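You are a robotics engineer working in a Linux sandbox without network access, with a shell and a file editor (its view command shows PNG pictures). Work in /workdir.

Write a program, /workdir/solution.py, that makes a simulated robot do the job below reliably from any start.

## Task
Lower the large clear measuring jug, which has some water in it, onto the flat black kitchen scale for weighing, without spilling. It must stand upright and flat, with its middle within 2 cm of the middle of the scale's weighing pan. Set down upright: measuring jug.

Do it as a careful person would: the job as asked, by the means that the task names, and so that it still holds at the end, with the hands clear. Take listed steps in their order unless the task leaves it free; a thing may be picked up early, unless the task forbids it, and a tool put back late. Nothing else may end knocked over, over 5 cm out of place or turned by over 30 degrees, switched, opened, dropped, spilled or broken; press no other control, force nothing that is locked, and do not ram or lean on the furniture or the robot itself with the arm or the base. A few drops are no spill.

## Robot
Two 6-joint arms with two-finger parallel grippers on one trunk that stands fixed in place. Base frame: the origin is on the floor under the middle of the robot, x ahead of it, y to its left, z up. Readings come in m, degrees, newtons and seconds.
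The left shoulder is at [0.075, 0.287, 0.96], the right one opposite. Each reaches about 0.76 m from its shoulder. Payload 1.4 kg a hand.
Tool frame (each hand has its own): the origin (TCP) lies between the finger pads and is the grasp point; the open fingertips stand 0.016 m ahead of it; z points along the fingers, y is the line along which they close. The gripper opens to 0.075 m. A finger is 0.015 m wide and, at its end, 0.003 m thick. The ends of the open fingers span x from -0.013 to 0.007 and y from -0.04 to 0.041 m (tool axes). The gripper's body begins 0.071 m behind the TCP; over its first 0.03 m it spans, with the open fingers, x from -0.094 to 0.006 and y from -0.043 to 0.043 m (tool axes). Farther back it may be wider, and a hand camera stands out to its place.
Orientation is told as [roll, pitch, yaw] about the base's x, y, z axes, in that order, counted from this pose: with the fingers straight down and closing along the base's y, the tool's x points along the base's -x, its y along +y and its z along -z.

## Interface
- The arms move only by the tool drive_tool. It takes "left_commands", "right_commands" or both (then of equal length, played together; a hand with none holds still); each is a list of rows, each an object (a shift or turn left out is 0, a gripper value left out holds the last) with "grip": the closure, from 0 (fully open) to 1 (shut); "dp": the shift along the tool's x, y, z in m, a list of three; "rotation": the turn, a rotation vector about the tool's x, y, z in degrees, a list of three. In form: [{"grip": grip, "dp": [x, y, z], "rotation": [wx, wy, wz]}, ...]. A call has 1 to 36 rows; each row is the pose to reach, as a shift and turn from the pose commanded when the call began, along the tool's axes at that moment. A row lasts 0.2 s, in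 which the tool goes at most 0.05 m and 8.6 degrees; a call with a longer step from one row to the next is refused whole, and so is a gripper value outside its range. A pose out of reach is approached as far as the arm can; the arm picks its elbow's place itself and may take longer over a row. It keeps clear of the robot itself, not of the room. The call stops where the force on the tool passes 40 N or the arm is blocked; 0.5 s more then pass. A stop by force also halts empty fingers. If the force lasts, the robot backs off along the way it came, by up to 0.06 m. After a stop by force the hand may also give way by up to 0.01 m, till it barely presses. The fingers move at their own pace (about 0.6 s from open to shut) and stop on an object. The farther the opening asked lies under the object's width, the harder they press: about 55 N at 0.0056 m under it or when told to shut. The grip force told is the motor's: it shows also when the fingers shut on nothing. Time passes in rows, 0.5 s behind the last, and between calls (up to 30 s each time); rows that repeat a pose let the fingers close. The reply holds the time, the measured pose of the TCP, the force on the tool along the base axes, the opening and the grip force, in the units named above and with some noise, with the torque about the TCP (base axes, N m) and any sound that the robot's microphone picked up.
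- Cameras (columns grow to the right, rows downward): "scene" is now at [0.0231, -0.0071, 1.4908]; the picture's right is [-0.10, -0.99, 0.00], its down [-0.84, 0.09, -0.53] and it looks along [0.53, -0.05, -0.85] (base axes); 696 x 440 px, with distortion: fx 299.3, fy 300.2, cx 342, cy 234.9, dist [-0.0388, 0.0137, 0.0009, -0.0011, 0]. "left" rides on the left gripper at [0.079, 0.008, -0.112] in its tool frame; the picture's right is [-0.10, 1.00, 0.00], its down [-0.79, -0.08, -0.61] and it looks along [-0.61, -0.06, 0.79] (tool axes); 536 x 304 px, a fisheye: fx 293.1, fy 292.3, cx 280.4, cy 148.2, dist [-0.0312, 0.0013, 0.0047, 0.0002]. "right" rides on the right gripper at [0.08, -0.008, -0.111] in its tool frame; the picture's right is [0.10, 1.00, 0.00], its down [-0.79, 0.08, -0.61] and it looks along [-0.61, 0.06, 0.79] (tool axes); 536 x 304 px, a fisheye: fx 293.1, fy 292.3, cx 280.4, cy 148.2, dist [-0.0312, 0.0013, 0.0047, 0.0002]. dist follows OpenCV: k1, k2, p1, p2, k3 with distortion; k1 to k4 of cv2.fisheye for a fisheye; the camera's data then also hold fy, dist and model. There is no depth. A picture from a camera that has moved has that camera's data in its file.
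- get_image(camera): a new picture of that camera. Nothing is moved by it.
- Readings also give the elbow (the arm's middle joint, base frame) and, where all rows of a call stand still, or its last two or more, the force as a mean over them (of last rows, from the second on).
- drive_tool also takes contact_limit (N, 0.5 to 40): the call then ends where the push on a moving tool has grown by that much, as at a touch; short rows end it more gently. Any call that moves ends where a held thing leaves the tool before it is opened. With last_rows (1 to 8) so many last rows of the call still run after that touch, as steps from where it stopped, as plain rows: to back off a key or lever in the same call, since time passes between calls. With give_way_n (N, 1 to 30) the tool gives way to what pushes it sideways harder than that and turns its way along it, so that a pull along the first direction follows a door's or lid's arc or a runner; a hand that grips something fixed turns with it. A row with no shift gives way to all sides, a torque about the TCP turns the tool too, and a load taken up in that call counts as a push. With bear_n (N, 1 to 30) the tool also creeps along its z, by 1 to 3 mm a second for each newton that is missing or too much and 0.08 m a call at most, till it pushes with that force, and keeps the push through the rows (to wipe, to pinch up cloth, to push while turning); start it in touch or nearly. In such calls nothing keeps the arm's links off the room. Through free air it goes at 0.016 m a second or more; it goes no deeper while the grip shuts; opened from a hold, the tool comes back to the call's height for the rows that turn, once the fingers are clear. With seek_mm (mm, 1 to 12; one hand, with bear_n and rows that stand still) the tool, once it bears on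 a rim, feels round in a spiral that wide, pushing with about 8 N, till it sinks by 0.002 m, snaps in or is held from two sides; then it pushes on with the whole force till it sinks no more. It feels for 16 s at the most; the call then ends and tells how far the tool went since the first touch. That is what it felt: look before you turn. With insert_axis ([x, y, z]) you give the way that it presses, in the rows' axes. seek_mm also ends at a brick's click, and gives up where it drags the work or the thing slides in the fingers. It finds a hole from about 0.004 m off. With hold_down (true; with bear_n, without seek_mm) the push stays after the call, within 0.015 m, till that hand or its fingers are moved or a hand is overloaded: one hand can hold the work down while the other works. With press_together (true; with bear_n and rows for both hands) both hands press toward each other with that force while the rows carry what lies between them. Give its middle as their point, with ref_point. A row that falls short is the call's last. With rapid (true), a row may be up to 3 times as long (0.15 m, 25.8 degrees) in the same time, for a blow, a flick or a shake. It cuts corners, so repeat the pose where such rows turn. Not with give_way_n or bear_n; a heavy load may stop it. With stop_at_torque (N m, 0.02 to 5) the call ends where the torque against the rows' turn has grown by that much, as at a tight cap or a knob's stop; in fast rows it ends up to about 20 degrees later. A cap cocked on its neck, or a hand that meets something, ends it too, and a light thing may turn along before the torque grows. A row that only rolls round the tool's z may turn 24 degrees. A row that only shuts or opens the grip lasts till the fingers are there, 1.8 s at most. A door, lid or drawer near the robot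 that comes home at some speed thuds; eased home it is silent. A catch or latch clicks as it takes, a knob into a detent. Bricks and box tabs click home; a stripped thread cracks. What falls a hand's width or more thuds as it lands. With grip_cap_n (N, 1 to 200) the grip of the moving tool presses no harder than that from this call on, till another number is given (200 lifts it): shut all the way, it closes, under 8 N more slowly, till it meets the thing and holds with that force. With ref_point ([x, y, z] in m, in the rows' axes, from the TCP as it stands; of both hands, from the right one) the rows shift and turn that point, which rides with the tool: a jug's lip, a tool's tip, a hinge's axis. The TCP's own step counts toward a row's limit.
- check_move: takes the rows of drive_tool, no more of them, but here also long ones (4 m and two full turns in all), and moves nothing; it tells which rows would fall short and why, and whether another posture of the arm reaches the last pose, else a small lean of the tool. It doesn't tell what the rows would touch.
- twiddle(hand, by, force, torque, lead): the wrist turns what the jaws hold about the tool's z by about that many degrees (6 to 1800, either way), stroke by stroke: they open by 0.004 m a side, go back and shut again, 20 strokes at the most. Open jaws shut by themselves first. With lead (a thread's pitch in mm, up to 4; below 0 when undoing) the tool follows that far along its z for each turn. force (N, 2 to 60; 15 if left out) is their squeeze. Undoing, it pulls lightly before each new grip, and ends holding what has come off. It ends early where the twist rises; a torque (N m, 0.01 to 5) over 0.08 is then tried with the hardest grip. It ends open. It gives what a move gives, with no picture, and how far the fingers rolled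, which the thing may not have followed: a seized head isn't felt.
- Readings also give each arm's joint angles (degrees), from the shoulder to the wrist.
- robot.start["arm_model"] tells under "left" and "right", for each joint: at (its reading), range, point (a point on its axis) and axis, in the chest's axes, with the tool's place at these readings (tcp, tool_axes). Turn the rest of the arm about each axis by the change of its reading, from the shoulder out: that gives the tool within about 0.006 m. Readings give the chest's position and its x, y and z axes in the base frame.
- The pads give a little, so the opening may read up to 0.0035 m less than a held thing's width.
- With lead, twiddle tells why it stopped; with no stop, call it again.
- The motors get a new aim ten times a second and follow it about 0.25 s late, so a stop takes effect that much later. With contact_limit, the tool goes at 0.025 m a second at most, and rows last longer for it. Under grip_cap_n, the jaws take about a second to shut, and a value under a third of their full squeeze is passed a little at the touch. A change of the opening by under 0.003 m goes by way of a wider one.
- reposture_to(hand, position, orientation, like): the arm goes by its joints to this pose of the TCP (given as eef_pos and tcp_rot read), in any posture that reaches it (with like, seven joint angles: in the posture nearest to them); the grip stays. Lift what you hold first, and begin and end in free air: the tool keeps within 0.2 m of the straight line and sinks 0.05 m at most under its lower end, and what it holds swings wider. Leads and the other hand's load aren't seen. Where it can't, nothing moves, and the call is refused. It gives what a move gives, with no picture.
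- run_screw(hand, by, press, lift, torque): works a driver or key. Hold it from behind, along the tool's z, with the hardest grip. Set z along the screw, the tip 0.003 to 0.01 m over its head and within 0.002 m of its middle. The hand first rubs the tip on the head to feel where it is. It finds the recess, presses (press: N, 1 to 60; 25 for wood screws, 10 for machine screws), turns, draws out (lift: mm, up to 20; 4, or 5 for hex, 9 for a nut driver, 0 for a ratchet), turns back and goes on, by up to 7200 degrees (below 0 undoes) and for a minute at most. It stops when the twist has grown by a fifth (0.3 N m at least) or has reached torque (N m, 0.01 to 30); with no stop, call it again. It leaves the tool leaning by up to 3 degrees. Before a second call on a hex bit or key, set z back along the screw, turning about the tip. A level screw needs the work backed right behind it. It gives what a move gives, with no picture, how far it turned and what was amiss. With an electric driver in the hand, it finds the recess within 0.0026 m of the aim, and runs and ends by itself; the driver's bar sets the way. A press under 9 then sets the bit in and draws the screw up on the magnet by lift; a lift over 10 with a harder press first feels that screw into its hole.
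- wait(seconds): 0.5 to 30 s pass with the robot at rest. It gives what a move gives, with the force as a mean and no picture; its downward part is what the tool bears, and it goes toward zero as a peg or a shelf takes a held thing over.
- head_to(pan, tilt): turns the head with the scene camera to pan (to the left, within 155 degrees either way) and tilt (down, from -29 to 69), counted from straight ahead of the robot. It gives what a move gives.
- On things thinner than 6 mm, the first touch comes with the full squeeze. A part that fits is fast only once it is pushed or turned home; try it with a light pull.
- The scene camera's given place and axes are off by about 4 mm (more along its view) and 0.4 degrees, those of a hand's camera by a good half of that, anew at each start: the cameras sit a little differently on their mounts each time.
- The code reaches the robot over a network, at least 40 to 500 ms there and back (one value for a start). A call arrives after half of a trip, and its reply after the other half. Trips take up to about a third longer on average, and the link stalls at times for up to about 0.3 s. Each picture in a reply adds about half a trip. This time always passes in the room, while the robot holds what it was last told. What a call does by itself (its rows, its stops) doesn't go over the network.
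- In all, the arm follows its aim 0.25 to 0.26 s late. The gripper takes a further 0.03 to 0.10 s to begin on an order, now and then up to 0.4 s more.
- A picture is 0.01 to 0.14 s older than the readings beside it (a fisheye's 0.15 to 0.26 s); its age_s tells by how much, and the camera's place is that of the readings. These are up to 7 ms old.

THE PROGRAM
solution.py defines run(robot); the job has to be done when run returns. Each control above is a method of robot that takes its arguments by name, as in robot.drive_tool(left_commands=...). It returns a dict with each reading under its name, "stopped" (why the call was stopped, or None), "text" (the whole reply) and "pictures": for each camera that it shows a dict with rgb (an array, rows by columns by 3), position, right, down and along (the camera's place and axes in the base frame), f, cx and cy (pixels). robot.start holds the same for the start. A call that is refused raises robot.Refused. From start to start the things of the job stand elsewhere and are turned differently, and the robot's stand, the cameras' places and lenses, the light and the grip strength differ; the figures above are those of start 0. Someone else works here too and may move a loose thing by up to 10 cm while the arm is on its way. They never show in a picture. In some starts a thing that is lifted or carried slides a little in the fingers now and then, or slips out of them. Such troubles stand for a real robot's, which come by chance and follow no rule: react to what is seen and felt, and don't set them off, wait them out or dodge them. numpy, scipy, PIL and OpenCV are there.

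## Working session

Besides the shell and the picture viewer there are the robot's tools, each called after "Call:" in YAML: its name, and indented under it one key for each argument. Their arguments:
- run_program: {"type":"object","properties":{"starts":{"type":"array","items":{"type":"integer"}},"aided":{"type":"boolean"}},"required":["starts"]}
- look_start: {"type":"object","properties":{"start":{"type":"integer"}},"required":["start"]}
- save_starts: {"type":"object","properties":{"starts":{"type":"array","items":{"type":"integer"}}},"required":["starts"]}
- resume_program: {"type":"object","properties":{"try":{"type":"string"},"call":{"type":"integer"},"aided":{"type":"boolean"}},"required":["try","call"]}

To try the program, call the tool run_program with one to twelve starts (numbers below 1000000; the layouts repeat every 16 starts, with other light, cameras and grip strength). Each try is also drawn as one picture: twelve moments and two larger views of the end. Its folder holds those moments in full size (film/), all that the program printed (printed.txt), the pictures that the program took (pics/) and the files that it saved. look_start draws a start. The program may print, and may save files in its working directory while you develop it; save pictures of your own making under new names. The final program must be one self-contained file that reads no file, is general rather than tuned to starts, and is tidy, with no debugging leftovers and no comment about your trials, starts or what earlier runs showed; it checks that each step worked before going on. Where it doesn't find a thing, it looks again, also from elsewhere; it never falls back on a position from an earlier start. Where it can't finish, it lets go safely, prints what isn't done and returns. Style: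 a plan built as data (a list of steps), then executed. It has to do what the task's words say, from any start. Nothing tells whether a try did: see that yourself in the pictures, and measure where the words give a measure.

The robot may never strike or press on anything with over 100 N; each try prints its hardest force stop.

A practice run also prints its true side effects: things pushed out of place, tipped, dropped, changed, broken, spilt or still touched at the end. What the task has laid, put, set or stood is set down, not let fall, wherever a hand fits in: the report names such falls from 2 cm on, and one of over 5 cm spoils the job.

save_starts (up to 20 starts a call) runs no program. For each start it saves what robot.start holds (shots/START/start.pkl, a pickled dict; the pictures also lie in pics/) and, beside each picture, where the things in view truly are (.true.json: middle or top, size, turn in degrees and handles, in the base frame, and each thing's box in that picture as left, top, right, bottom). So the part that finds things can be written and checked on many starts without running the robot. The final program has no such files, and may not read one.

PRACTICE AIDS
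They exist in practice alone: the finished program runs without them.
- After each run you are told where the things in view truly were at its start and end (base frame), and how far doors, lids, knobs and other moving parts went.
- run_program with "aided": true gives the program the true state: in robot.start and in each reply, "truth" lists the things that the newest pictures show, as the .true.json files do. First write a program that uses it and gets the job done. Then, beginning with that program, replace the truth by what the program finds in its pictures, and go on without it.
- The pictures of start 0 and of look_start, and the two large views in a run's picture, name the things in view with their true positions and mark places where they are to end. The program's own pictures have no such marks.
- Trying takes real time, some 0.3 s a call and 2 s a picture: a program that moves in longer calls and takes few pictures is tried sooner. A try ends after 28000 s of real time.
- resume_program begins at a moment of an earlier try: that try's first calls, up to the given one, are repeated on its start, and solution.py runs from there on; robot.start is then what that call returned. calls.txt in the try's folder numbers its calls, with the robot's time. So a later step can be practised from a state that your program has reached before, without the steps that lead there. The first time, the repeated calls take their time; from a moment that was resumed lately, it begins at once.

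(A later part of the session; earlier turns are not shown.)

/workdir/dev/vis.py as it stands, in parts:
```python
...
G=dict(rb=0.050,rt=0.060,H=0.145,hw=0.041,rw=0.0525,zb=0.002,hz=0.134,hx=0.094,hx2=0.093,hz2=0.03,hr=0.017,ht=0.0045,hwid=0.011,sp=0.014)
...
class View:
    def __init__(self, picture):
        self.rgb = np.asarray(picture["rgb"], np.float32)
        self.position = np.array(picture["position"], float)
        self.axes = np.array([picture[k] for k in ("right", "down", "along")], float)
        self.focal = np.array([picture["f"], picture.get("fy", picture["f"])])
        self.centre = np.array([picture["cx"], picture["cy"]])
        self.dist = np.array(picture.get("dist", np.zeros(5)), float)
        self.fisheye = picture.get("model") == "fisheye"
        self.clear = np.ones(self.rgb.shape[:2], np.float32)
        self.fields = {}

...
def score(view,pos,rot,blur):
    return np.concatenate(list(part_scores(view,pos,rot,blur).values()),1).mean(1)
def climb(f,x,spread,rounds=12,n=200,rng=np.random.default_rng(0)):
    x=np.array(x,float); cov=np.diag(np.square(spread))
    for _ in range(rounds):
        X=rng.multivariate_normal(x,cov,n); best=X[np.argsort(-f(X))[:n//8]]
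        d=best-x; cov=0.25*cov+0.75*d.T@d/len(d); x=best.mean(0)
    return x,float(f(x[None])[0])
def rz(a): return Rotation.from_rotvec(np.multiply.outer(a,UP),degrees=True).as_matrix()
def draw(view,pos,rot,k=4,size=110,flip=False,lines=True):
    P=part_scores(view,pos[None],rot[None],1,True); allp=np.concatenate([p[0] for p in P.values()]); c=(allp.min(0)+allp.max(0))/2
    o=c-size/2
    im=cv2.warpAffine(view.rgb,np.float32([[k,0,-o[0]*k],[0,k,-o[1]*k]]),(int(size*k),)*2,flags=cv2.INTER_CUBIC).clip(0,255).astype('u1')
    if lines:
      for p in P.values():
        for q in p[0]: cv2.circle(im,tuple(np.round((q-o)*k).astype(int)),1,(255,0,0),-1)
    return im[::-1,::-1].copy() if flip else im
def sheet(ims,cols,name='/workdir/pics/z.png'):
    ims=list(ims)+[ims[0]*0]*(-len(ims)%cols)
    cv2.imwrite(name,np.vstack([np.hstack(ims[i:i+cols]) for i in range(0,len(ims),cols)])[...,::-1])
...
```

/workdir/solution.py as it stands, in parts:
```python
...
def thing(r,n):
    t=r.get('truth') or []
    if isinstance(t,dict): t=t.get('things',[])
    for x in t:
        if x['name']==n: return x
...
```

View /workdir/pics/z.png

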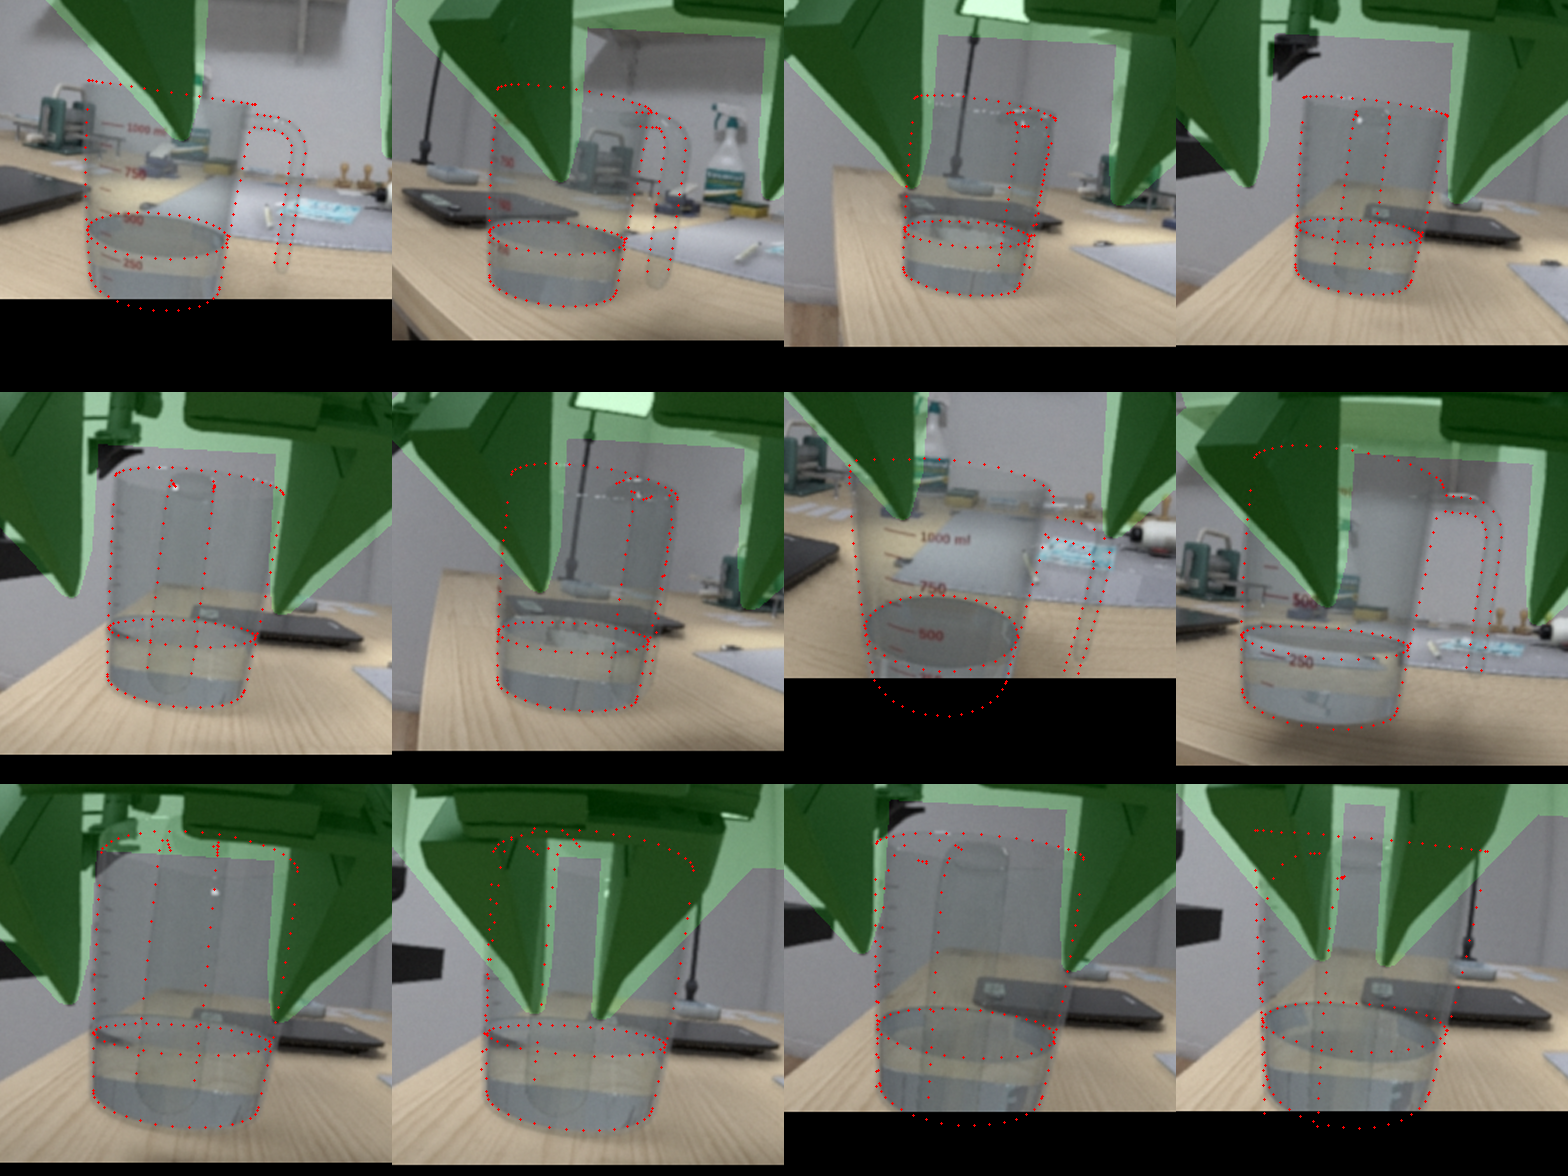

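```bash
cd /workdir/dev; cat > t3.py <<'E'
from vis import *
import pickle,json
np.set_printoptions(precision=4,suppress=True,linewidth=200)
F=[list(f) for f in pickle.load(open('F.pkl','rb'))[:9]]
S=[]
for s in (0,1,3,5,6,7,8,9,10,11,13,14,15):
    d=pickle.load(open(f'../shots/{s}/start.pkl','rb')); v=View(d['pictures']['scene'])
    t=json.load(open(f'../shots/{s}/pics/000_scene.true.json'))['things'][0]
    x=np.array([t['centre'][0],t['centre'][1]+0.0125,-90])
    for blur,sp in((2,[.01,.01,8]),(1,[.003,.003,3])):
        x,sc=climb(lambda X:score(v,np.c_[X[:,:2],X[:,0]*0+.78],rz(X[:,2]),blur),x,sp)
    S.append([v,np.r_[x[:2],.78],rz(x[2])])
    h=G['hw'];r=[]
    for G['hw'] in np.arange(0.03,0.055,0.0005): r.append((score(v,S[-1][1][None],S[-1][2][None],1)[0],G['hw']))
    G['hw']=h; print(s,max(r)[1].round(4),end='; ')
def tot(): return np.mean([score(v,p[None],R[None],1.0)[0] for v,p,R in F+S])
for it in range(8):
    for k in G:
        if k in('H','rt'): continue
        g0=G[k]; r=[]
        for d in np.arange(-0.003,0.0031,0.00025): G[k]=g0+d; r.append((tot(),G[k]))
        G[k]=round(float(max(r)[1]),5)
    for f in F:
        v,p,R=f
        def pose(X):
            Q=Rotation.from_rotvec(X[:,3:],degrees=True).as_matrix()@R
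            return p+R[:,2]*0.06+X[:,:3]-Q[:,:,2]*0.06,Q
        x,_=climb(lambda X:score(v,*pose(X),1.0),np.zeros(6),[.002,.002,.001,1,1,2]); a,b=pose(x[None]); f[1:]=a[0],b[0]
    for f in S:
        v,p,R=f
        x,_=climb(lambda X:score(v,p+X*[1,1,0],rz(X[:,2])@R,1.0),np.zeros(3),[.001,.001,1],rounds=6); f[1:]=p+x*[1,1,0],rz(x[2])@R
    print(round(tot(),3),G)
sheet([draw(v,p,R,2,250,True) for v,p,R in [F[i] for i in (0,3,4,1,7,8)]],3)
E
python3 t3.py
```

```text
0 0.0405; 1 0.0405; 3 0.0405; 5 0.0405; 6 0.041; 7 0.0405; 8 0.041; 9 0.041; 10 0.0405; 11 0.0405; 13 0.0415; 14 0.041; 15 0.0405; 1.323 {'rb': 0.049, 'rt': 0.06, 'H': 0.145, 'hw': 0.04075, 'rw': 0.0525, 'zb': 0.00175, 'hz': 0.134, 'hx': 0.09475, 'hx2': 0.093, 'hz2': 0.03, 'hr': 0.017, 'ht': 0.00575, 'hwid': 0.0115, 'sp': 0.0115}
1.335 {'rb': 0.0485, 'rt': 0.06, 'H': 0.145, 'hw': 0.04075, 'rw': 0.0525, 'zb': 0.00175, 'hz': 0.134, 'hx': 0.095, 'hx2': 0.09325, 'hz2': 0.02975, 'hr': 0.01725, 'ht': 0.006, 'hwid': 0.012, 'sp': 0.011}
1.337 {'rb': 0.04825, 'rt': 0.06, 'H': 0.145, 'hw': 0.04075, 'rw': 0.0525, 'zb': 0.00175, 'hz': 0.134, 'hx': 0.09525, 'hx2': 0.09325, 'hz2': 0.03, 'hr': 0.01775, 'ht': 0.006, 'hwid': 0.012, 'sp': 0.011}
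1.34 {'rb': 0.04825, 'rt': 0.06, 'H': 0.145, 'hw': 0.041, 'rw': 0.0525, 'zb': 0.00175, 'hz': 0.134, 'hx': 0.0955, 'hx2': 0.09325, 'hz2': 0.03, 'hr': 0.01825, 'ht': 0.006, 'hwid': 0.012, 'sp': 0.011}
1.341 {'rb': 0.04825, 'rt': 0.06, 'H': 0.145, 'hw': 0.041, 'rw': 0.0525, 'zb': 0.002, 'hz': 0.134, 'hx': 0.09575, 'hx2': 0.09325, 'hz2': 0.03, 'hr': 0.01875, 'ht': 0.006, 'hwid': 0.012, 'sp': 0.0115}
1.342 {'rb': 0.04825, 'rt': 0.06, 'H': 0.145, 'hw': 0.041, 'rw': 0.0525, 'zb': 0.002, 'hz': 0.134, 'hx': 0.096, 'hx2': 0.09325, 'hz2': 0.03, 'hr': 0.019, 'ht': 0.006, 'hwid': 0.012, 'sp': 0.0115}
1.343 {'rb': 0.04825, 'rt': 0.06, 'H': 0.145, 'hw': 0.041, 'rw': 0.0525, 'zb': 0.002, 'hz': 0.134, 'hx': 0.096, 'hx2': 0.0935, 'hz2': 0.03, 'hr': 0.019, 'ht': 0.00575, 'hwid': 0.012, 'sp': 0.01125}
1.343 {'rb': 0.04825, 'rt': 0.06, 'H': 0.145, 'hw': 0.041, 'rw': 0.0525, 'zb': 0.002, 'hz': 0.134, 'hx': 0.096, 'hx2': 0.0935, 'hz2': 0.03, 'hr': 0.019, 'ht': 0.00575, 'hwid': 0.012, 'sp': 0.01125}
```

View /workdir/pics/z.png

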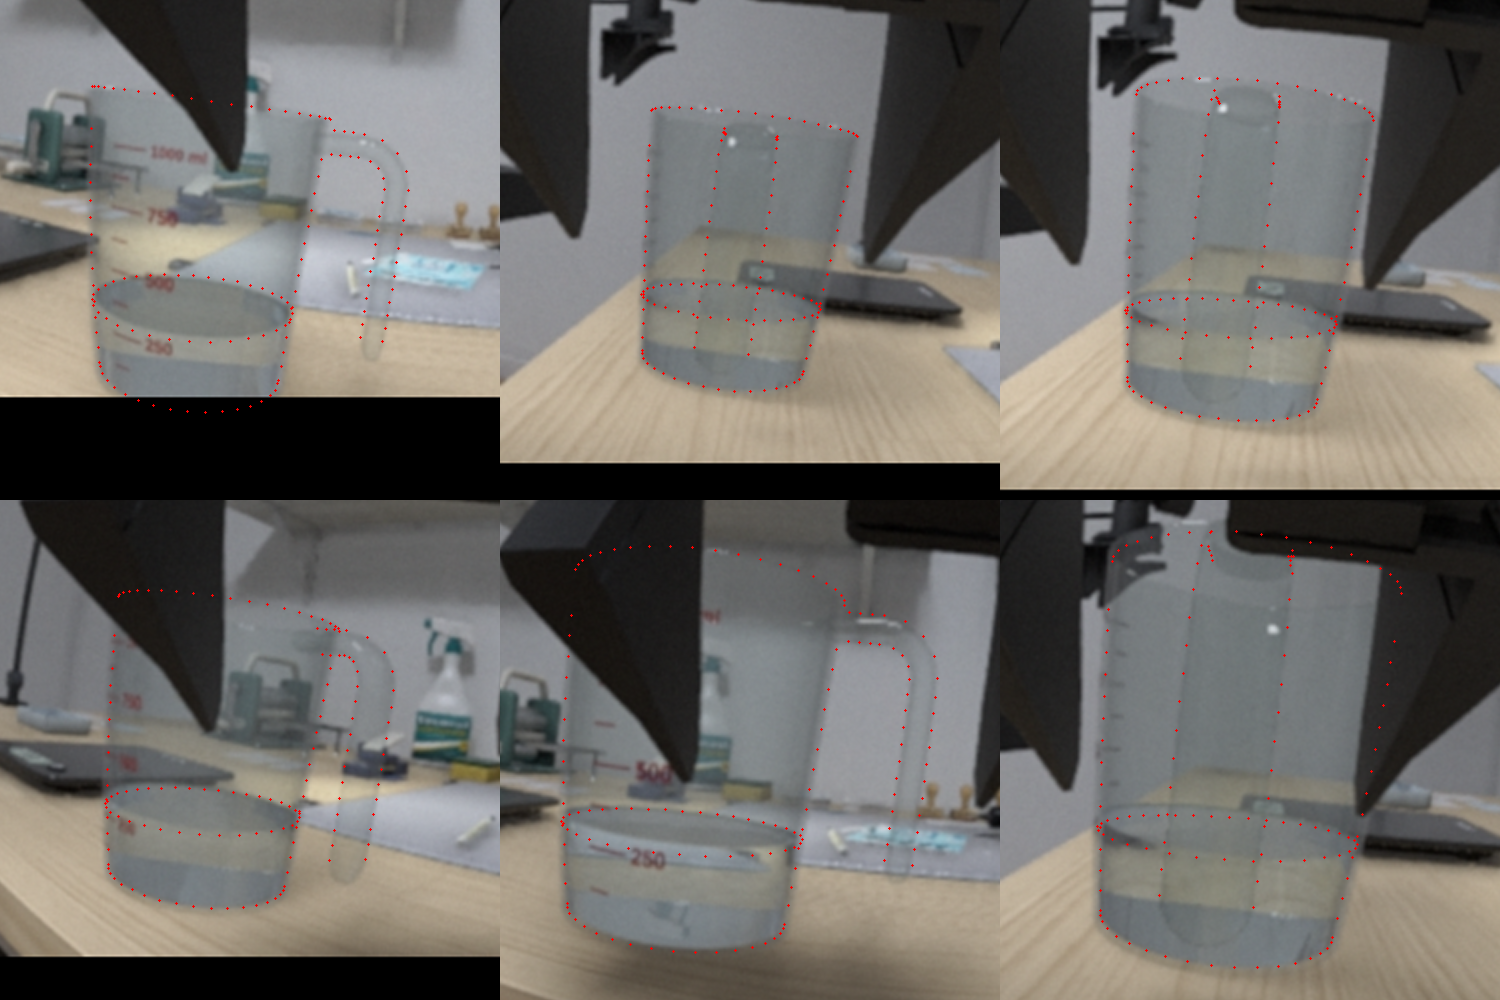

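```bash
cd /workdir/dev; cat > p1_head.py <<'E'
"""Stand the measuring jug on the middle of the kitchen scale's pan.

The head camera finds jug and scale by fitting their outlines to the picture.
The right hand turns the jug until its handle faces the arm, grips the bend of
the handle, carries the jug low over the table and lowers it onto the pan.
"""

from collections import namedtuple

import cv2
import numpy as np
from scipy.spatial.transform import Rotation

UP = np.array([0.0, 0.0, 1.0])
TABLE_Z = 0.78
WORK_AREA = ((0.34, 0.92), (-0.62, 0.50))

# The jug's frame: origin in the middle of its foot, x toward the handle, z up.
JUG_HEIGHT = 0.145
FOOT_RADIUS = 0.0483
RIM_RADIUS = 0.060
SPOUT_LENGTH = 0.0115
WATER_LEVEL = 0.041
WATER_RADIUS = 0.0525
HANDLE_X = 0.094
HANDLE_HALF_WIDTH = 0.0118
HANDLE_HALF_THICKNESS = 0.0055
HANDLE_SPINE = np.array(
    [(x, 0, 0.134) for x in (0.063, 0.068, 0.072)]
    + [(0.077 + 0.019 * np.sin(a), 0, 0.115 + 0.019 * np.cos(a)) for a in np.linspace(0, np.pi / 2, 5)]
    + list(np.linspace((0.0958, 0, 0.108), (0.0935, 0, 0.038), 11)))
JUG_MIDDLE = np.array([0.006, 0.0, 0.0])  # between the body's axis and the middle of body plus handle

# The scale's frame: origin in the middle of its underside, x away from the display.
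SCALE_HALF = np.array([0.110, 0.085])
SCALE_HEIGHT = 0.018
PAN_MIDDLE = np.array([0.018, 0.0, SCALE_HEIGHT])

E
cat > p2_geom.py <<'E'

# ---------------------------------------------------------------- geometry

def unit(v):
    return v / (np.linalg.norm(v, axis=-1, keepdims=True) + 1e-12)


def wrap(degrees):
    return (degrees + 180) % 360 - 180


def turn(rotation_vector):
    return Rotation.from_rotvec(rotation_vector, degrees=True).as_matrix()


def turn_of(matrix):
    return Rotation.from_matrix(matrix).as_rotvec(degrees=True)


def yaw_turn(degrees):
    return turn(np.multiply.outer(degrees, UP))


def grid(*axes):
    return np.stack(np.meshgrid(*axes, indexing="ij"), -1).reshape(-1, len(axes))


class Pose:
    """A rigid pose, or a batch of them along the first axis."""

    def __init__(self, position, axes=np.eye(3)):
        self.position = np.array(position, float)
        self.axes = np.array(axes, float)

    def __matmul__(self, other):
        return Pose(self.at(other.position), self.axes @ other.axes)

    def __getitem__(self, index):
        return Pose(self.position[index], self.axes[index])

    def at(self, point):
        return self.position + np.einsum("...ij,...j->...i", self.axes, point)

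    def inverse(self):
        return Pose(-np.einsum("...ji,...j->...i", self.axes, self.position), np.swapaxes(self.axes, -1, -2))

    def shifted(self, shift):
        return Pose(self.position + shift, self.axes)

    def toward(self, other, share):
        return Pose(self.position + share * (other.position - self.position),
                    turn(share * turn_of(other.axes @ self.axes.T)) @ self.axes)

    def distance(self, other):
        return np.linalg.norm(other.position - self.position, axis=-1)

    def angle(self, other):
        return np.linalg.norm(turn_of(other.axes @ self.axes.T), axis=-1)

    @property
    def yaw(self):
        return np.degrees(np.arctan2(self.axes[1, 0], self.axes[0, 0]))

    @property
    def tilt(self):
        return np.degrees(np.arccos(np.clip(self.axes[2, 2], -1, 1)))


def standing(places, z):
    """Upright poses at height z from rows of (x, y, yaw)."""
    places = np.asarray(places, float)
    return Pose(places * [1, 1, 0] + np.multiply.outer(z, UP), yaw_turn(places[..., 2]))


def place_of(pose):
    return np.array([*pose.position[:2], pose.yaw])


def tool_pose(position, roll_pitch_yaw):
    return Pose(position, Rotation.from_euler("xyz", roll_pitch_yaw, degrees=True).as_matrix() * [-1, 1, -1])


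def pointing(position, heading, dip):
    """A tool pose whose fingers point along a heading, dipped under the horizontal."""
    return tool_pose(position, [0, dip - 90, heading])


def maximise(score, guess, spread, rounds=12, samples=160):
    """Cross-entropy search; score maps rows of parameters to numbers."""
    random = np.random.default_rng(0)
    mean, covariance = np.array(guess, float), np.diag(np.square(spread))
    for _ in range(rounds):
        rows = random.multivariate_normal(mean, covariance, samples)
        steps = rows[np.argsort(-score(rows))[:samples // 8]] - mean
        covariance = 0.25 * covariance + 0.75 * steps.T @ steps / len(steps)
        mean = mean + steps.mean(0)
    return mean, float(score(mean[None])[0])

E
cat > p3_vision.py <<'E'

# ---------------------------------------------------------------- vision

class View:
    """One picture with its camera model."""

    def __init__(self, picture):
        self.rgb = np.asarray(picture["rgb"], np.float32)
        self.position = np.array(picture["position"], float)
        self.axes = np.array([picture[name] for name in ("right", "down", "along")], float)
        self.focal = np.array([picture["f"], picture.get("fy", picture["f"])])
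        self.centre = np.array([picture["cx"], picture["cy"]])
        self.distortion = np.array(picture.get("dist", np.zeros(5)), float)
        self.fisheye = picture.get("model") == "fisheye"
        self.grey = self.rgb.mean(2)
        self.visible = np.ones_like(self.grey)
        self._edges = {}

    def project(self, points):
        x, y, z = np.moveaxis((points - self.position) @ self.axes.T, -1, 0)
        k = self.distortion
        if self.fisheye:
            radius = np.hypot(x, y) + 1e-9
            angle = np.arctan2(radius, z)
            gain = angle * np.polyval([*k[3::-1], 1], angle ** 2) / radius
            u, v = x * gain, y * gain
        else:
            x, y = x / np.maximum(z, 0.05), y / np.maximum(z, 0.05)
            square = x * x + y * y
            gain = np.polyval([k[4], k[1], k[0], 1], square)
            u = x * gain + 2 * k[2] * x * y + k[3] * (square + 2 * x * x)
            v = y * gain + 2 * k[3] * x * y + k[2] * (square + 2 * y * y)
        return np.stack([u, v], -1) * self.focal + self.centre

    def pixels(self, poses, points):
        """Where points of a thing appear, for each of a batch of its poses."""
        return self.project(poses.position[:, None] + points @ np.swapaxes(poses.axes, -1, -2))

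    @staticmethod
    def sample(image, pixels):
        return cv2.remap(image, pixels.astype(np.float32), None, cv2.INTER_LINEAR)

    def hide_gripper(self, tool, gap):
        """Leave out what the gripper covers in its own camera's picture."""
        tip = grid((-0.013, 0.007), (0, 0.003), (0.016,))
        root = grid((-0.075, 0.007), (0, 0.033), (-0.058,))
        finger = np.vstack([tip, root]) + [0, gap / 2, 0]
        body = grid((-0.094, 0.006), (-0.06, 0.06), (-0.1, -0.058))
        for solid in (finger, finger * [1, -1, 1], body):
            hull = cv2.convexHull(np.round(self.project(tool.at(solid))).astype(np.int32))
            cv2.fillConvexPoly(self.visible, hull, 0)
            cv2.polylines(self.visible, [hull], True, 0, 8)

    def edges(self, blur):
        """Contrast-normalised gradients that point toward the darker, less red side."""
        if blur not in self._edges:
            log_rgb = np.log(cv2.GaussianBlur(self.rgb, (0, 0), blur) + 12)
            total = 0
            for mix, noise in (((-0.6, -0.4, 0), 0.02), ((-1, 0.5, 0.5), 0.012)):
                down, right = np.gradient(log_rgb @ np.float32(mix) * blur)
                energy = cv2.GaussianBlur(right ** 2 + down ** 2, (0, 0), 2 * blur)
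                total = total + np.dstack([right, down]) / np.sqrt(energy + noise ** 2)[..., None]
            self._edges[blur] = np.float32(total * self.visible[..., None])
        return self._edges[blur]

    def match(self, poses, outline, blur):
        """Mean edge strength along curves that run anticlockwise round the thing."""
        strengths = []
        for curve in outline:
            pixels = self.pixels(poses, curve)
            along = unit(np.diff(pixels, axis=1))
            edge = self.sample(self.edges(blur), (pixels[:, 1:] + pixels[:, :-1]) / 2)
            strengths.append(edge[..., 0] * along[..., 1] - edge[..., 1] * along[..., 0])
        return np.hstack(strengths).mean(1)


def ring(angle, radius, z):
    return np.stack(np.broadcast_arrays(radius * np.cos(angle), radius * np.sin(angle), z), -1)


def wall_radius(z):
    return FOOT_RADIUS + (RIM_RADIUS - FOOT_RADIUS) * z / JUG_HEIGHT


def body_outline(eye, up):
    """Water line, foot, walls and rim as seen from each eye (all in the jug's frame)."""
    bearing = np.arctan2(eye[:, 1:2], eye[:, :1])
    graze = np.arccos(np.clip(wall_radius(eye[:, 2:]) / np.hypot(eye[:, :1], eye[:, 1:2]), -1, 1))
    water = ring(bearing + np.linspace(0, 2 * np.pi, 37), WATER_RADIUS, WATER_LEVEL)
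    water[..., 2] -= (water[..., :2] * up[:, None, :2]).sum(-1) / up[:, 2:]
    foot = ring(bearing + graze * np.linspace(-1, 1, 17), FOOT_RADIUS, 0.002)
    heights = np.linspace(0.004, JUG_HEIGHT - 0.015, 16)
    right = ring(bearing + graze, wall_radius(heights), heights)
    left = ring(bearing - graze, wall_radius(heights), heights)[:, ::-1]
    sweep = np.linspace(-1, 1, 19)
    top = np.where(eye[:, 2:] > JUG_HEIGHT, bearing + np.pi + (np.pi - graze) * sweep, bearing - graze * sweep)
    spout = SPOUT_LENGTH * np.exp(-((top % (2 * np.pi) - np.pi) / 0.3) ** 2)
    return [water, foot, right, left, ring(top, RIM_RADIUS + spout, JUG_HEIGHT)]


def handle_outline(eye, up):
    """The two edges of the handle, a bent bar of oval section."""
    across = np.array([0.0, 1.0, 0.0])
    face = np.cross(unit(np.gradient(HANDLE_SPINE, axis=0)), across)
    ray = eye[:, None] - HANDLE_SPINE
    mix = unit(np.stack([HANDLE_HALF_WIDTH * (ray * face).sum(-1), -HANDLE_HALF_THICKNESS * ray[..., 1]], -1))
    edge = HANDLE_HALF_WIDTH * mix[..., :1] * across + HANDLE_HALF_THICKNESS * mix[..., 1:] * face
    return [(HANDLE_SPINE + edge)[:, ::-1], HANDLE_SPINE - edge]


def jug_match(view, jugs, blur, parts=(body_outline, handle_outline), level=True):
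    """How well a batch of jug poses explains the picture; level: the water lies square to the jug."""
    eye = jugs.inverse().at(view.position)
    up = np.broadcast_to(UP, eye.shape) if level else jugs.axes[:, 2]
    return view.match(jugs, [curve for part in parts for curve in part(eye, up)], blur)


def best_apart(rows, scores, count, apart):
    """The best rows whose first two columns lie apart from each other."""
    chosen = []
    while len(chosen) < count and len(rows):
        chosen.append(rows[np.argmax(scores)])
        keep = np.linalg.norm(rows[:, :2] - chosen[-1][:2], axis=1) > apart
        rows, scores = rows[keep], scores[keep]
    return chosen


def in_chunks(score, rows):
    return np.concatenate([score(rows[i:i + 4000]) for i in range(0, len(rows), 4000)])


def work_area(step):
    return grid(*(np.arange(low, high, step) for low, high in WORK_AREA), (0,))


def find_jug(view, support):
    """The standing jug's pose in a head picture, or None; support gives the height under places."""
    def score(blur, parts=(body_outline, handle_outline)):
        return lambda places: jug_match(view, standing(places, support(places)), blur, parts)

    places = work_area(0.006)
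    seeds = best_apart(places, in_chunks(score(2, [body_outline]), places), 4, 0.02)
    place, body = max((maximise(score(1, [body_outline]), seed, [0.004, 0.004, 0], 6) for seed in seeds),
                      key=lambda fit: fit[1])
    places = place + grid((0,), (0,), np.arange(-180, 180, 1.0))
    place, _ = maximise(score(1), places[np.argmax(score(1)(places))], [0.001, 0.001, 2])
    body, handle = (score(1, [part])(place[None])[0] for part in (body_outline, handle_outline))
    note('find_jug', place, body, handle)
    return standing(place, support(place)) if body > 0.8 and handle > 0.35 else None


def refine_jug(view, tool, expected):
    """The jug's pose as the hand camera sees it, which takes the arm's own errors out; or None."""
    waist = Pose(0.06 * UP)
    ray = unit((expected @ waist).position - view.position)
    side = unit(np.cross(ray, UP))
    shifts = np.array([side, np.cross(side, ray), ray])
    tool_from_jug = expected.inverse().at(tool.position)

    def jugs(rows):
        return Pose((expected @ waist).position + rows[:, :3] @ shifts,
                    turn(rows[:, 3:]) @ expected.axes) @ waist.inverse()

    def score(blur):
        def rate(rows):
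            poses = jugs(rows)
            surprise = (((poses.at(tool_from_jug) - tool.position) / 0.010) ** 2 + (rows[:, 3:] / 3.5) ** 2).sum(1)
            return jug_match(view, poses, blur) - 0.006 * surprise
        return rate

    offsets = np.arange(-0.042, 0.043, 0.003)
    rows = grid(offsets, offsets, (-0.015, 0, 0.015), (0,), (0,), (0,))
    fits = []
    for row in best_apart(rows, jug_match(view, jugs(rows), 3), 3, 0.007):
        for blur, size in ((3, 3), (2, 1.5), (1.2, 0.8)):
            row, value = maximise(score(blur), row, size * np.array([0.001, 0.001, 0.003, 1, 1, 2]), samples=240)
        fits.append((value, row))
    jug = jugs(max(fits, key=lambda fit: fit[0])[1][None])
    quality = jug_match(view, jug, 1.2)[0]
    note('refine', 'tcp err', expected.at(jug[0].inverse().at(tool.position)) - tool.position, 'rot', turn_of(expected.axes @ jug[0].axes.T), quality, jug_match(view, jug, 1.2, [handle_outline])[0], view=view, jug=jug[0], expected=expected, tool=tool)
    return jug[0] if quality > 0.5 else None


def scale_match(view, scales, blur):
    """How well a batch of scale poses explains the picture: far sides show their top edge, near ones their foot."""
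    eye = scales.inverse().at(view.position)
    outline = []
    for outward in np.array([(1, 0), (0, 1), (-1, 0), (0, -1)]):
        along = np.array([-outward[1], outward[0]])
        edge = outward * SCALE_HALF + np.outer(np.linspace(-1, 1, 13), along * (SCALE_HALF - 0.02))
        near = (eye[:, :2] - outward * SCALE_HALF) @ outward > 0
        z = np.where(near, 0.005, SCALE_HEIGHT - 0.001)[:, None]
        outline.append(np.stack(np.broadcast_arrays(edge[:, 0], edge[:, 1], z), -1))
    return view.match(scales, outline, blur)


def find_scale(view):
    """The scale's pose in a head picture, or None."""
    def score(blur):
        return lambda places: scale_match(view, standing(places, TABLE_Z), blur)

    def greys(places, patch):
        return view.sample(view.grey, view.pixels(standing(places, TABLE_Z), patch))

    places = work_area(0.012)
    around = np.percentile(greys(places, ring(np.arange(12) * np.pi / 6, 0.065, SCALE_HEIGHT)), 35, axis=1)
    dark = places[(around > 0) & (around < 0.6 * np.median(around))]
    if not len(dark):
        return None
    places = (dark[:, None] + grid((0,), (0,), np.arange(-90, 90, 7.5))).reshape(-1, 3)
    seeds = best_apart(places, in_chunks(score(3), places), 3, 0.03)
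    place, _ = max((maximise(score(2), seed, [0.006, 0.006, 4], 8) for seed in seeds), key=lambda fit: fit[1])
    place, quality = maximise(score(1), place, [0.002, 0.002, 1])
    both_ways = np.array([place, place + [0, 0, 180]])
    display = grid(np.linspace(-0.095, -0.075, 4), np.linspace(-0.03, 0.03, 9), (SCALE_HEIGHT,))
    note('find_scale', place, quality, greys(both_ways, display).mean(1))
    return standing(both_ways[np.argmax(greys(both_ways, display).mean(1))], TABLE_Z) if quality > 1.3 else None

E
cat > p4_arm.py <<'E'

# ---------------------------------------------------------------- arm

class Setback(Exception):
    """A step did not work out."""


class Arm:
    """One arm: where it is told to be, where it reads to be, and what it can reach."""

    OPEN = 0.075
    JOINT_MARGINS = np.array([10, 8, 0, 22, 8, 12, 10])

    def __init__(self, robot, side):
        self.robot, self.side = robot, side
        self.readings = robot.start
        self.model = {name: np.array(value, float) for name, value in robot.start["arm_model"][side].items()}
        self.chest = Pose(robot.start["chest position"], np.transpose(robot.start["chest axes"]))
        self.command = self.pose

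    @property
    def pose(self):
        return tool_pose(self.readings[f"{self.side}_eef_pos"], self.readings[f"{self.side}_tcp_rot"])

    @property
    def gap(self):
        return self.readings[f"{self.side}_finger_gap"]

    @property
    def squeeze(self):
        return self.readings[f"{self.side}_grip_force"]

    def _forward(self, angles):
        """The tool's pose at these joint angles, and its Jacobian."""
        link, axes, points = self.chest, [], []
        for axis, point, angle in zip(self.model["axis"], self.model["point"], angles - self.model["at"]):
            axes.append(link.axes @ axis)
            points.append(link.at(point))
            rotation = turn(axis * angle)
            link = link @ Pose(point - rotation @ point, rotation)
        tool = link @ Pose(self.model["tcp"], self.model["tool_axes"].T)
        return tool, np.hstack([np.cross(axes, tool.position - points), axes]).T

    def leeway(self, target):
        """Degrees that the tightest joint has to spare at this pose; below 0 where it is out of easy reach."""
        low, high = self.model["range"].T
        weights = np.array([1, 1, 1, 0.2, 0.2, 0.2])
        angles = (low + high) / 2
        for _ in range(40):
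            tool, jacobian = self._forward(angles)
            error = weights * np.r_[target.position - tool.position, np.radians(turn_of(target.axes @ tool.axes.T))]
            if np.linalg.norm(error) < 5e-4:
                return (np.minimum(angles - low, high - angles) - self.JOINT_MARGINS)[high > low].min()
            jacobian = weights[:, None] * jacobian
            step = np.degrees(jacobian.T @ np.linalg.solve(jacobian @ jacobian.T + 1e-4 * np.eye(6), error))
            angles = np.clip(angles + step * min(1, 20 / np.abs(step).max()), low, high)
        return -90.0

    def _drive(self, rows, **options):
        self.readings = self.robot.drive_tool(**{f"{self.side}_commands": rows}, **options)
        if self.readings["stopped"]:
            self.command = self.pose
        return self.readings["stopped"]

    def follow(self, path, speed=0.2, spin=35, rest=1):
        """Command the tool through the poses of a path (m/s, degrees/s); gives the reason if it was stopped."""
        poses = [self.command]
        for goal in path:
            start = poses[-1]
            count = max(1, int(np.ceil(5 * max(start.distance(goal) / speed, start.angle(goal) / spin))))
            poses += [start.toward(goal, (i + 1) / count) for i in range(count)]
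        poses = poses[1:] + poses[-1:] * rest
        for first in range(0, len(poses), 36):
            batch = poses[first:first + 36]
            steps = [self.command.inverse() @ pose for pose in batch]
            self.command = batch[-1]
            stopped = self._drive([{"dp": s.position.tolist(), "rotation": turn_of(s.axes).tolist()} for s in steps])
            if stopped:
                return stopped
        return None

    def move(self, *path, **pace):
        stopped = self.follow(path, **pace)
        if stopped:
            raise Setback(stopped)

    def steer(self, target, share=1.0, **pace):
        """Move by what the reading lacks to the target, which makes up for the sag of the soft joints."""
        now = self.pose
        wanted = now.toward(target, share)
        self.move(Pose(self.command.position + wanted.position - now.position,
                       wanted.axes @ now.axes.T @ self.command.axes), **pace)

    def settle(self, target, tolerance=0.002, attempts=4, **pace):
        for _ in range(attempts):
            if self.pose.distance(target) < tolerance:
                break
            self.steer(target, 0.8, **pace)

    def set_gap(self, gap, rows=1):
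        """Open or close the fingers, spread over so many rows."""
        for _ in range(3):
            gaps = np.linspace(self.gap, gap, rows + 1)[1:]
            if not self._drive([{"grip": float(np.clip(1 - g / self.OPEN, 0, 1))} for g in gaps]):
                break

E
cat > p5_job.py <<'E'

# ---------------------------------------------------------------- the job

PARKED = {"left": pointing([0.22, 0.45, 1.03], 0, 90), "right": pointing([0.34, -0.45, 1.03], 10, 55)}
TRAVEL_Z = TABLE_Z + 0.24
GRIP = pointing([0.083, 0, 0.122], 180, 25)  # in the jug's frame: the pads cover the bend of the handle
STANDOFF = np.array([0.075, 0, -0.01])
CARRY_HEIGHT = 0.034


class Job:
    def __init__(self, robot):
        self.robot = robot
        self.arm = Arm(robot, "right")
        self.scale = self.jug = self.in_hand = None

    def picture(self, camera):
        return View(self.robot.get_image(camera=camera)["pictures"][camera])

    def support(self, places):
        on_scale = np.all(np.abs(self.scale.inverse().at(places * [1, 1, 0])[..., :2]) < SCALE_HALF, axis=-1)
        return TABLE_Z + SCALE_HEIGHT * on_scale

    def clear_view(self):
        Arm(self.robot, "left").move(PARKED["left"])
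        self.arm.move(PARKED["right"])
        self.robot.head_to(pan=-3, tilt=51)

    def survey(self):
        view = self.picture("scene")
        self.scale = find_scale(view)
        if self.scale is None:
            raise Setback("no scale")
        self.jug = find_jug(view, self.support)
        if self.jug is None:
            raise Setback("no jug")

    def confirm_jug(self):
        jug = find_jug(self.picture("scene"), self.support)
        if jug is None or jug.distance(self.jug) > 0.008 or jug.angle(self.jug) > 8:
            raise Setback("the jug is no longer where it was")

    def sight(self):
        view = self.picture(self.arm.side)
        view.hide_gripper(self.arm.pose, self.arm.gap)
        jug = refine_jug(view, self.arm.pose, self.jug)
        if jug is None:
            raise Setback("the hand camera does not see the jug")
        return jug

    def go_before(self, tool):
        if self.arm.pose.distance(tool) > 0.09:
            self.arm.move(tool.shifted((TRAVEL_Z - tool.position[2]) * UP))
            self.confirm_jug()
        self.arm.move(tool, speed=0.12, rest=2)
        self.confirm_jug()

    def grip_leeway(self, jug):
        return min(self.arm.leeway(jug @ GRIP), self.arm.leeway(jug @ GRIP.shifted(STANDOFF)))

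    def turn_handle(self):
        swings = sorted(range(-180, 180, 4), key=abs)
        if self.grip_leeway(self.jug) > 0:
            return
        swing = next((s for s in swings if self.grip_leeway(self.jug @ standing([0, 0, s], 0)) > 12), None)
        cage = lambda skew: pointing([HANDLE_X, 0, 0.085], 180 + skew, 35)
        before = lambda skew: cage(skew).shifted(yaw_turn(skew) @ [0.07, 0, 0.015])
        skew = next((s for s in swings if min(self.arm.leeway(self.jug @ f(s)) for f in (cage, before)) > 0), None)
        note('swing', swing, 'skew', skew)
        self.go_before(self.jug @ before(skew))
        seen = self.sight()
        error = seen.at(cage(0).position) - self.jug.at(cage(0).position)
        jug = self.jug.shifted(error)
        self.arm.set_gap(0.046)
        self.arm.move(jug @ cage(skew).toward(before(skew), 0.5), speed=0.06)
        self.arm.steer(jug @ cage(skew), speed=0.05)
        self.arm.set_gap(0.030, rows=3)
        path = [jug @ standing([0, 0, swing * t], 0) @ cage(skew * (1 - t)) for t in np.linspace(0, 1, 9)[1:]]
        self.arm.move(*path, speed=0.03, spin=15)
        self.arm.set_gap(0.046)
        self.arm.move(jug @ standing([0, 0, swing], 0) @ before(0), speed=0.08)
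        self.arm.set_gap(Arm.OPEN)
        self.survey()

    def grip_handle(self):
        self.go_before(self.jug @ GRIP.shifted(STANDOFF))
        seen = self.sight()
        self.arm.set_gap(0.05)
        self.arm.move(seen @ GRIP.shifted([0.02, 0, 0]), speed=0.06)
        self.arm.steer(seen @ GRIP, speed=0.03)
        self.arm.settle(seen @ GRIP, speed=0.03)
        self.picture("scene")
        note('grip at', (seen.inverse() @ self.arm.pose).position)
        self.in_hand = self.arm.pose.inverse() @ self.jug
        self.arm.set_gap(0.02, rows=5)
        self.arm.set_gap(0)
        self.picture("right")

    def lift(self):
        target = self.jug.shifted(CARRY_HEIGHT * UP) @ self.in_hand.inverse()
        self.arm.settle(target, 0.004, 6, speed=0.03)
        self.picture("right"); self.picture("scene")

    def goal(self, yaw):
        return Pose(self.scale.at(PAN_MIDDLE), yaw_turn(yaw)) @ Pose(-JUG_MIDDLE)

    def carry(self):
        yaws = self.jug.yaw + np.arange(-80, 81, 5)
        self.yaw = max(yaws, key=lambda y: min(30, self.arm.leeway(self.goal(y).shifted(0.05 * UP) @ GRIP)) - 0.2 * abs(y - self.jug.yaw))
        start = self.jug.shifted(CARRY_HEIGHT * UP)
        end = self.goal(self.yaw).shifted((CARRY_HEIGHT - SCALE_HEIGHT) * UP)
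        count = int(np.ceil(start.distance(end) / 0.05))
        for i in range(count):
            self.arm.steer(start.toward(end, (i + 1) / count) @ self.in_hand.inverse(), speed=0.06, spin=15)
            if i % 2 or i == count - 1:
                self.picture("right"); self.picture("scene")
        self.arm.settle(end @ self.in_hand.inverse(), 0.003, speed=0.03)

    def set_down(self):
        target = self.goal(self.yaw) @ self.in_hand.inverse()
        self.arm.steer(target, speed=0.02)
        self.arm.steer(target.shifted(-0.005 * UP), speed=0.02)
        self.arm.move(self.arm.command.toward(target, 0.5), speed=0.02)
        self.arm.move(target, speed=0.02)
        self.picture("right"); self.picture("scene")

    def let_go(self):
        self.arm.set_gap(0.03, rows=5)
        self.arm.set_gap(0.05)
        back = self.arm.command.shifted(yaw_turn(self.yaw) @ STANDOFF)
        self.arm.move(back, speed=0.06)
        self.arm.set_gap(Arm.OPEN)
        self.picture("right")
        self.arm.move(back.shifted([-0.05, -0.05, 0.1]), PARKED["right"])
        self.picture("scene")


def run(robot):
    job = Job(robot)
    try:
        for step in (job.clear_view, job.survey, job.turn_handle, job.grip_handle, job.lift, job.carry, job.set_down, job.let_go):
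            print('==', step.__name__)
            step()
    except Setback as e:
        print('SETBACK', e)
        job.picture("right"); job.picture("scene")
E
cat > wrap.py <<'E'


# ---- development logging
import pickle as _pk
np.set_printoptions(precision=4, suppress=True, linewidth=200)
LOG = []
def note(*a, **k):
    print('   #', *[round(float(x), 3) if isinstance(x, (float, np.floating)) else x for x in a])
    LOG.append(dict(call='note', args=[x for x in a if not isinstance(x, Pose)], **{n: (v.position, v.axes) for n, v in k.items() if isinstance(v, Pose)}))
class _Spy:
    def __init__(s, r): s._r = r; s.start = r.start; s.Refused = r.Refused; s.last = r.start; s.n = 0
    def __getattr__(s, name):
        def f(**k):
            r = getattr(s._r, name)(**k); s.n += 1
            if 'time' in r: s.last = r
            l = s.last
            e = {a: b for a, b in l.items() if a not in ('pictures', 'text', 'arm_model')}; e.update({a: b for a, b in r.items()}); e.update(call=name, kw=k, n=s.n); LOG.append(e)
            j = [t for t in r.get('truth') or [] if t['name'] == 'measuring jug']
            j = (j[0]['centre'], j[0]['yaw'], j[0]['tilt']) if j else ''
            h = 'left' if 'left_commands' in k else 'right'
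            snd = [x for x in r['text'].split('\n') if 'sound' in x or 'heard' in x]
            if name in ('drive_tool', 'wait'): print(' ', s.n, h[0], l['time'], l[h + '_eef_pos'], l[h + '_tcp_rot'], 'F', l[h + '_wrist_force'], 'g', l[h + '_finger_gap'], l[h + '_grip_force'], j, r['stopped'] or '', *snd)
            else: print(' ', s.n, name, *k.values())
            return r
        return f
_run = run
def run(robot):
    import io, contextlib, traceback
    out = io.StringIO()
    with contextlib.redirect_stdout(out):
        try: _run(_Spy(robot))
        except Exception: print('CRASH', traceback.format_exc().replace('\n  ', '\n'))
    open('trace.txt', 'w').write(out.getvalue()); _pk.dump(LOG, open('log.pkl', 'wb'))
    print('\n'.join(l for l in out.getvalue().split('\n') if l[:1] not in ' ='))
E
cat > mk.sh <<'E'
cd /workdir/dev
cat p1_head.py p2_geom.py p3_vision.py p4_arm.py p5_job.py $1 wrap.py > sol.py; cp sol.py ../solution.py; python3 -c "import sol"
E
sh mk.sh; cat > t4.py <<'E'
from sol import *
import pickle,json,time
for s in (0,1,3,6,9,13):
    d=pickle.load(open(f'../shots/{s}/start.pkl','rb')); v=View(d['pictures']['scene'])
    t=time.time(); find_jug(v,lambda p:0.78+0*p[...,0]); t1=time.time(); find_scale(v); print(s,t1-t,time.time()-t1)
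class R: start=d
a=Arm(R,'right'); t=time.time()
print([round(a.leeway(standing([0.472,-0.129,y],.78)@GRIP)) for y in range(-170,-70,10)],a.leeway(PARKED['right']),time.time()-t)
E
python3 t4.py
```

```text
   # find_jug [  0.4724  -0.1312 -90.3363] 1.944 1.306
   # find_scale [  0.7294   0.1411 -71.4357] 1.004 [58.8162 69.7833]
0 0.36257219314575195 0.18199706077575684
   # find_jug [  0.4724  -0.0724 -90.2593] 1.901 1.175
   # find_scale [ 0.5718  0.1313 -1.9576] 1.298 [75.4269 51.4147]
1 0.3346221446990967 0.17899131774902344
   # find_jug [  0.4425  -0.1238 -89.9432] 1.964 1.211
   # find_scale [0.5868 0.1239 4.374 ] 1.539 [82.1357 45.0548]
3 0.32935571670532227 0.16437387466430664
   # find_jug [  0.5845  -0.0109 -90.1819] 1.994 1.271
   # find_scale [ 0.6221  0.1848 -0.3635] 1.7 [77.9633 41.4577]
6 0.3326873779296875 0.18960332870483398
   # find_jug [  0.6231  -0.1177 -90.6   ] 1.631 0.928
   # find_scale [ 0.4726  0.1732 81.9344] 1.207 [43.4762 29.6465]
9 0.3366265296936035 0.20640349388122559
   # find_jug [  0.5889  -0.293  -90.4731] 1.431 0.851
   # find_scale [ 0.7962  0.2756 48.8238] 0.89 [54.6333 59.7068]
13 0.36084723472595215 0.20477628707885742
[-1, -3, -2, 2, 8, 19, 15, 11, 4, -90] 21.632101845263016 0.025629520416259766
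```

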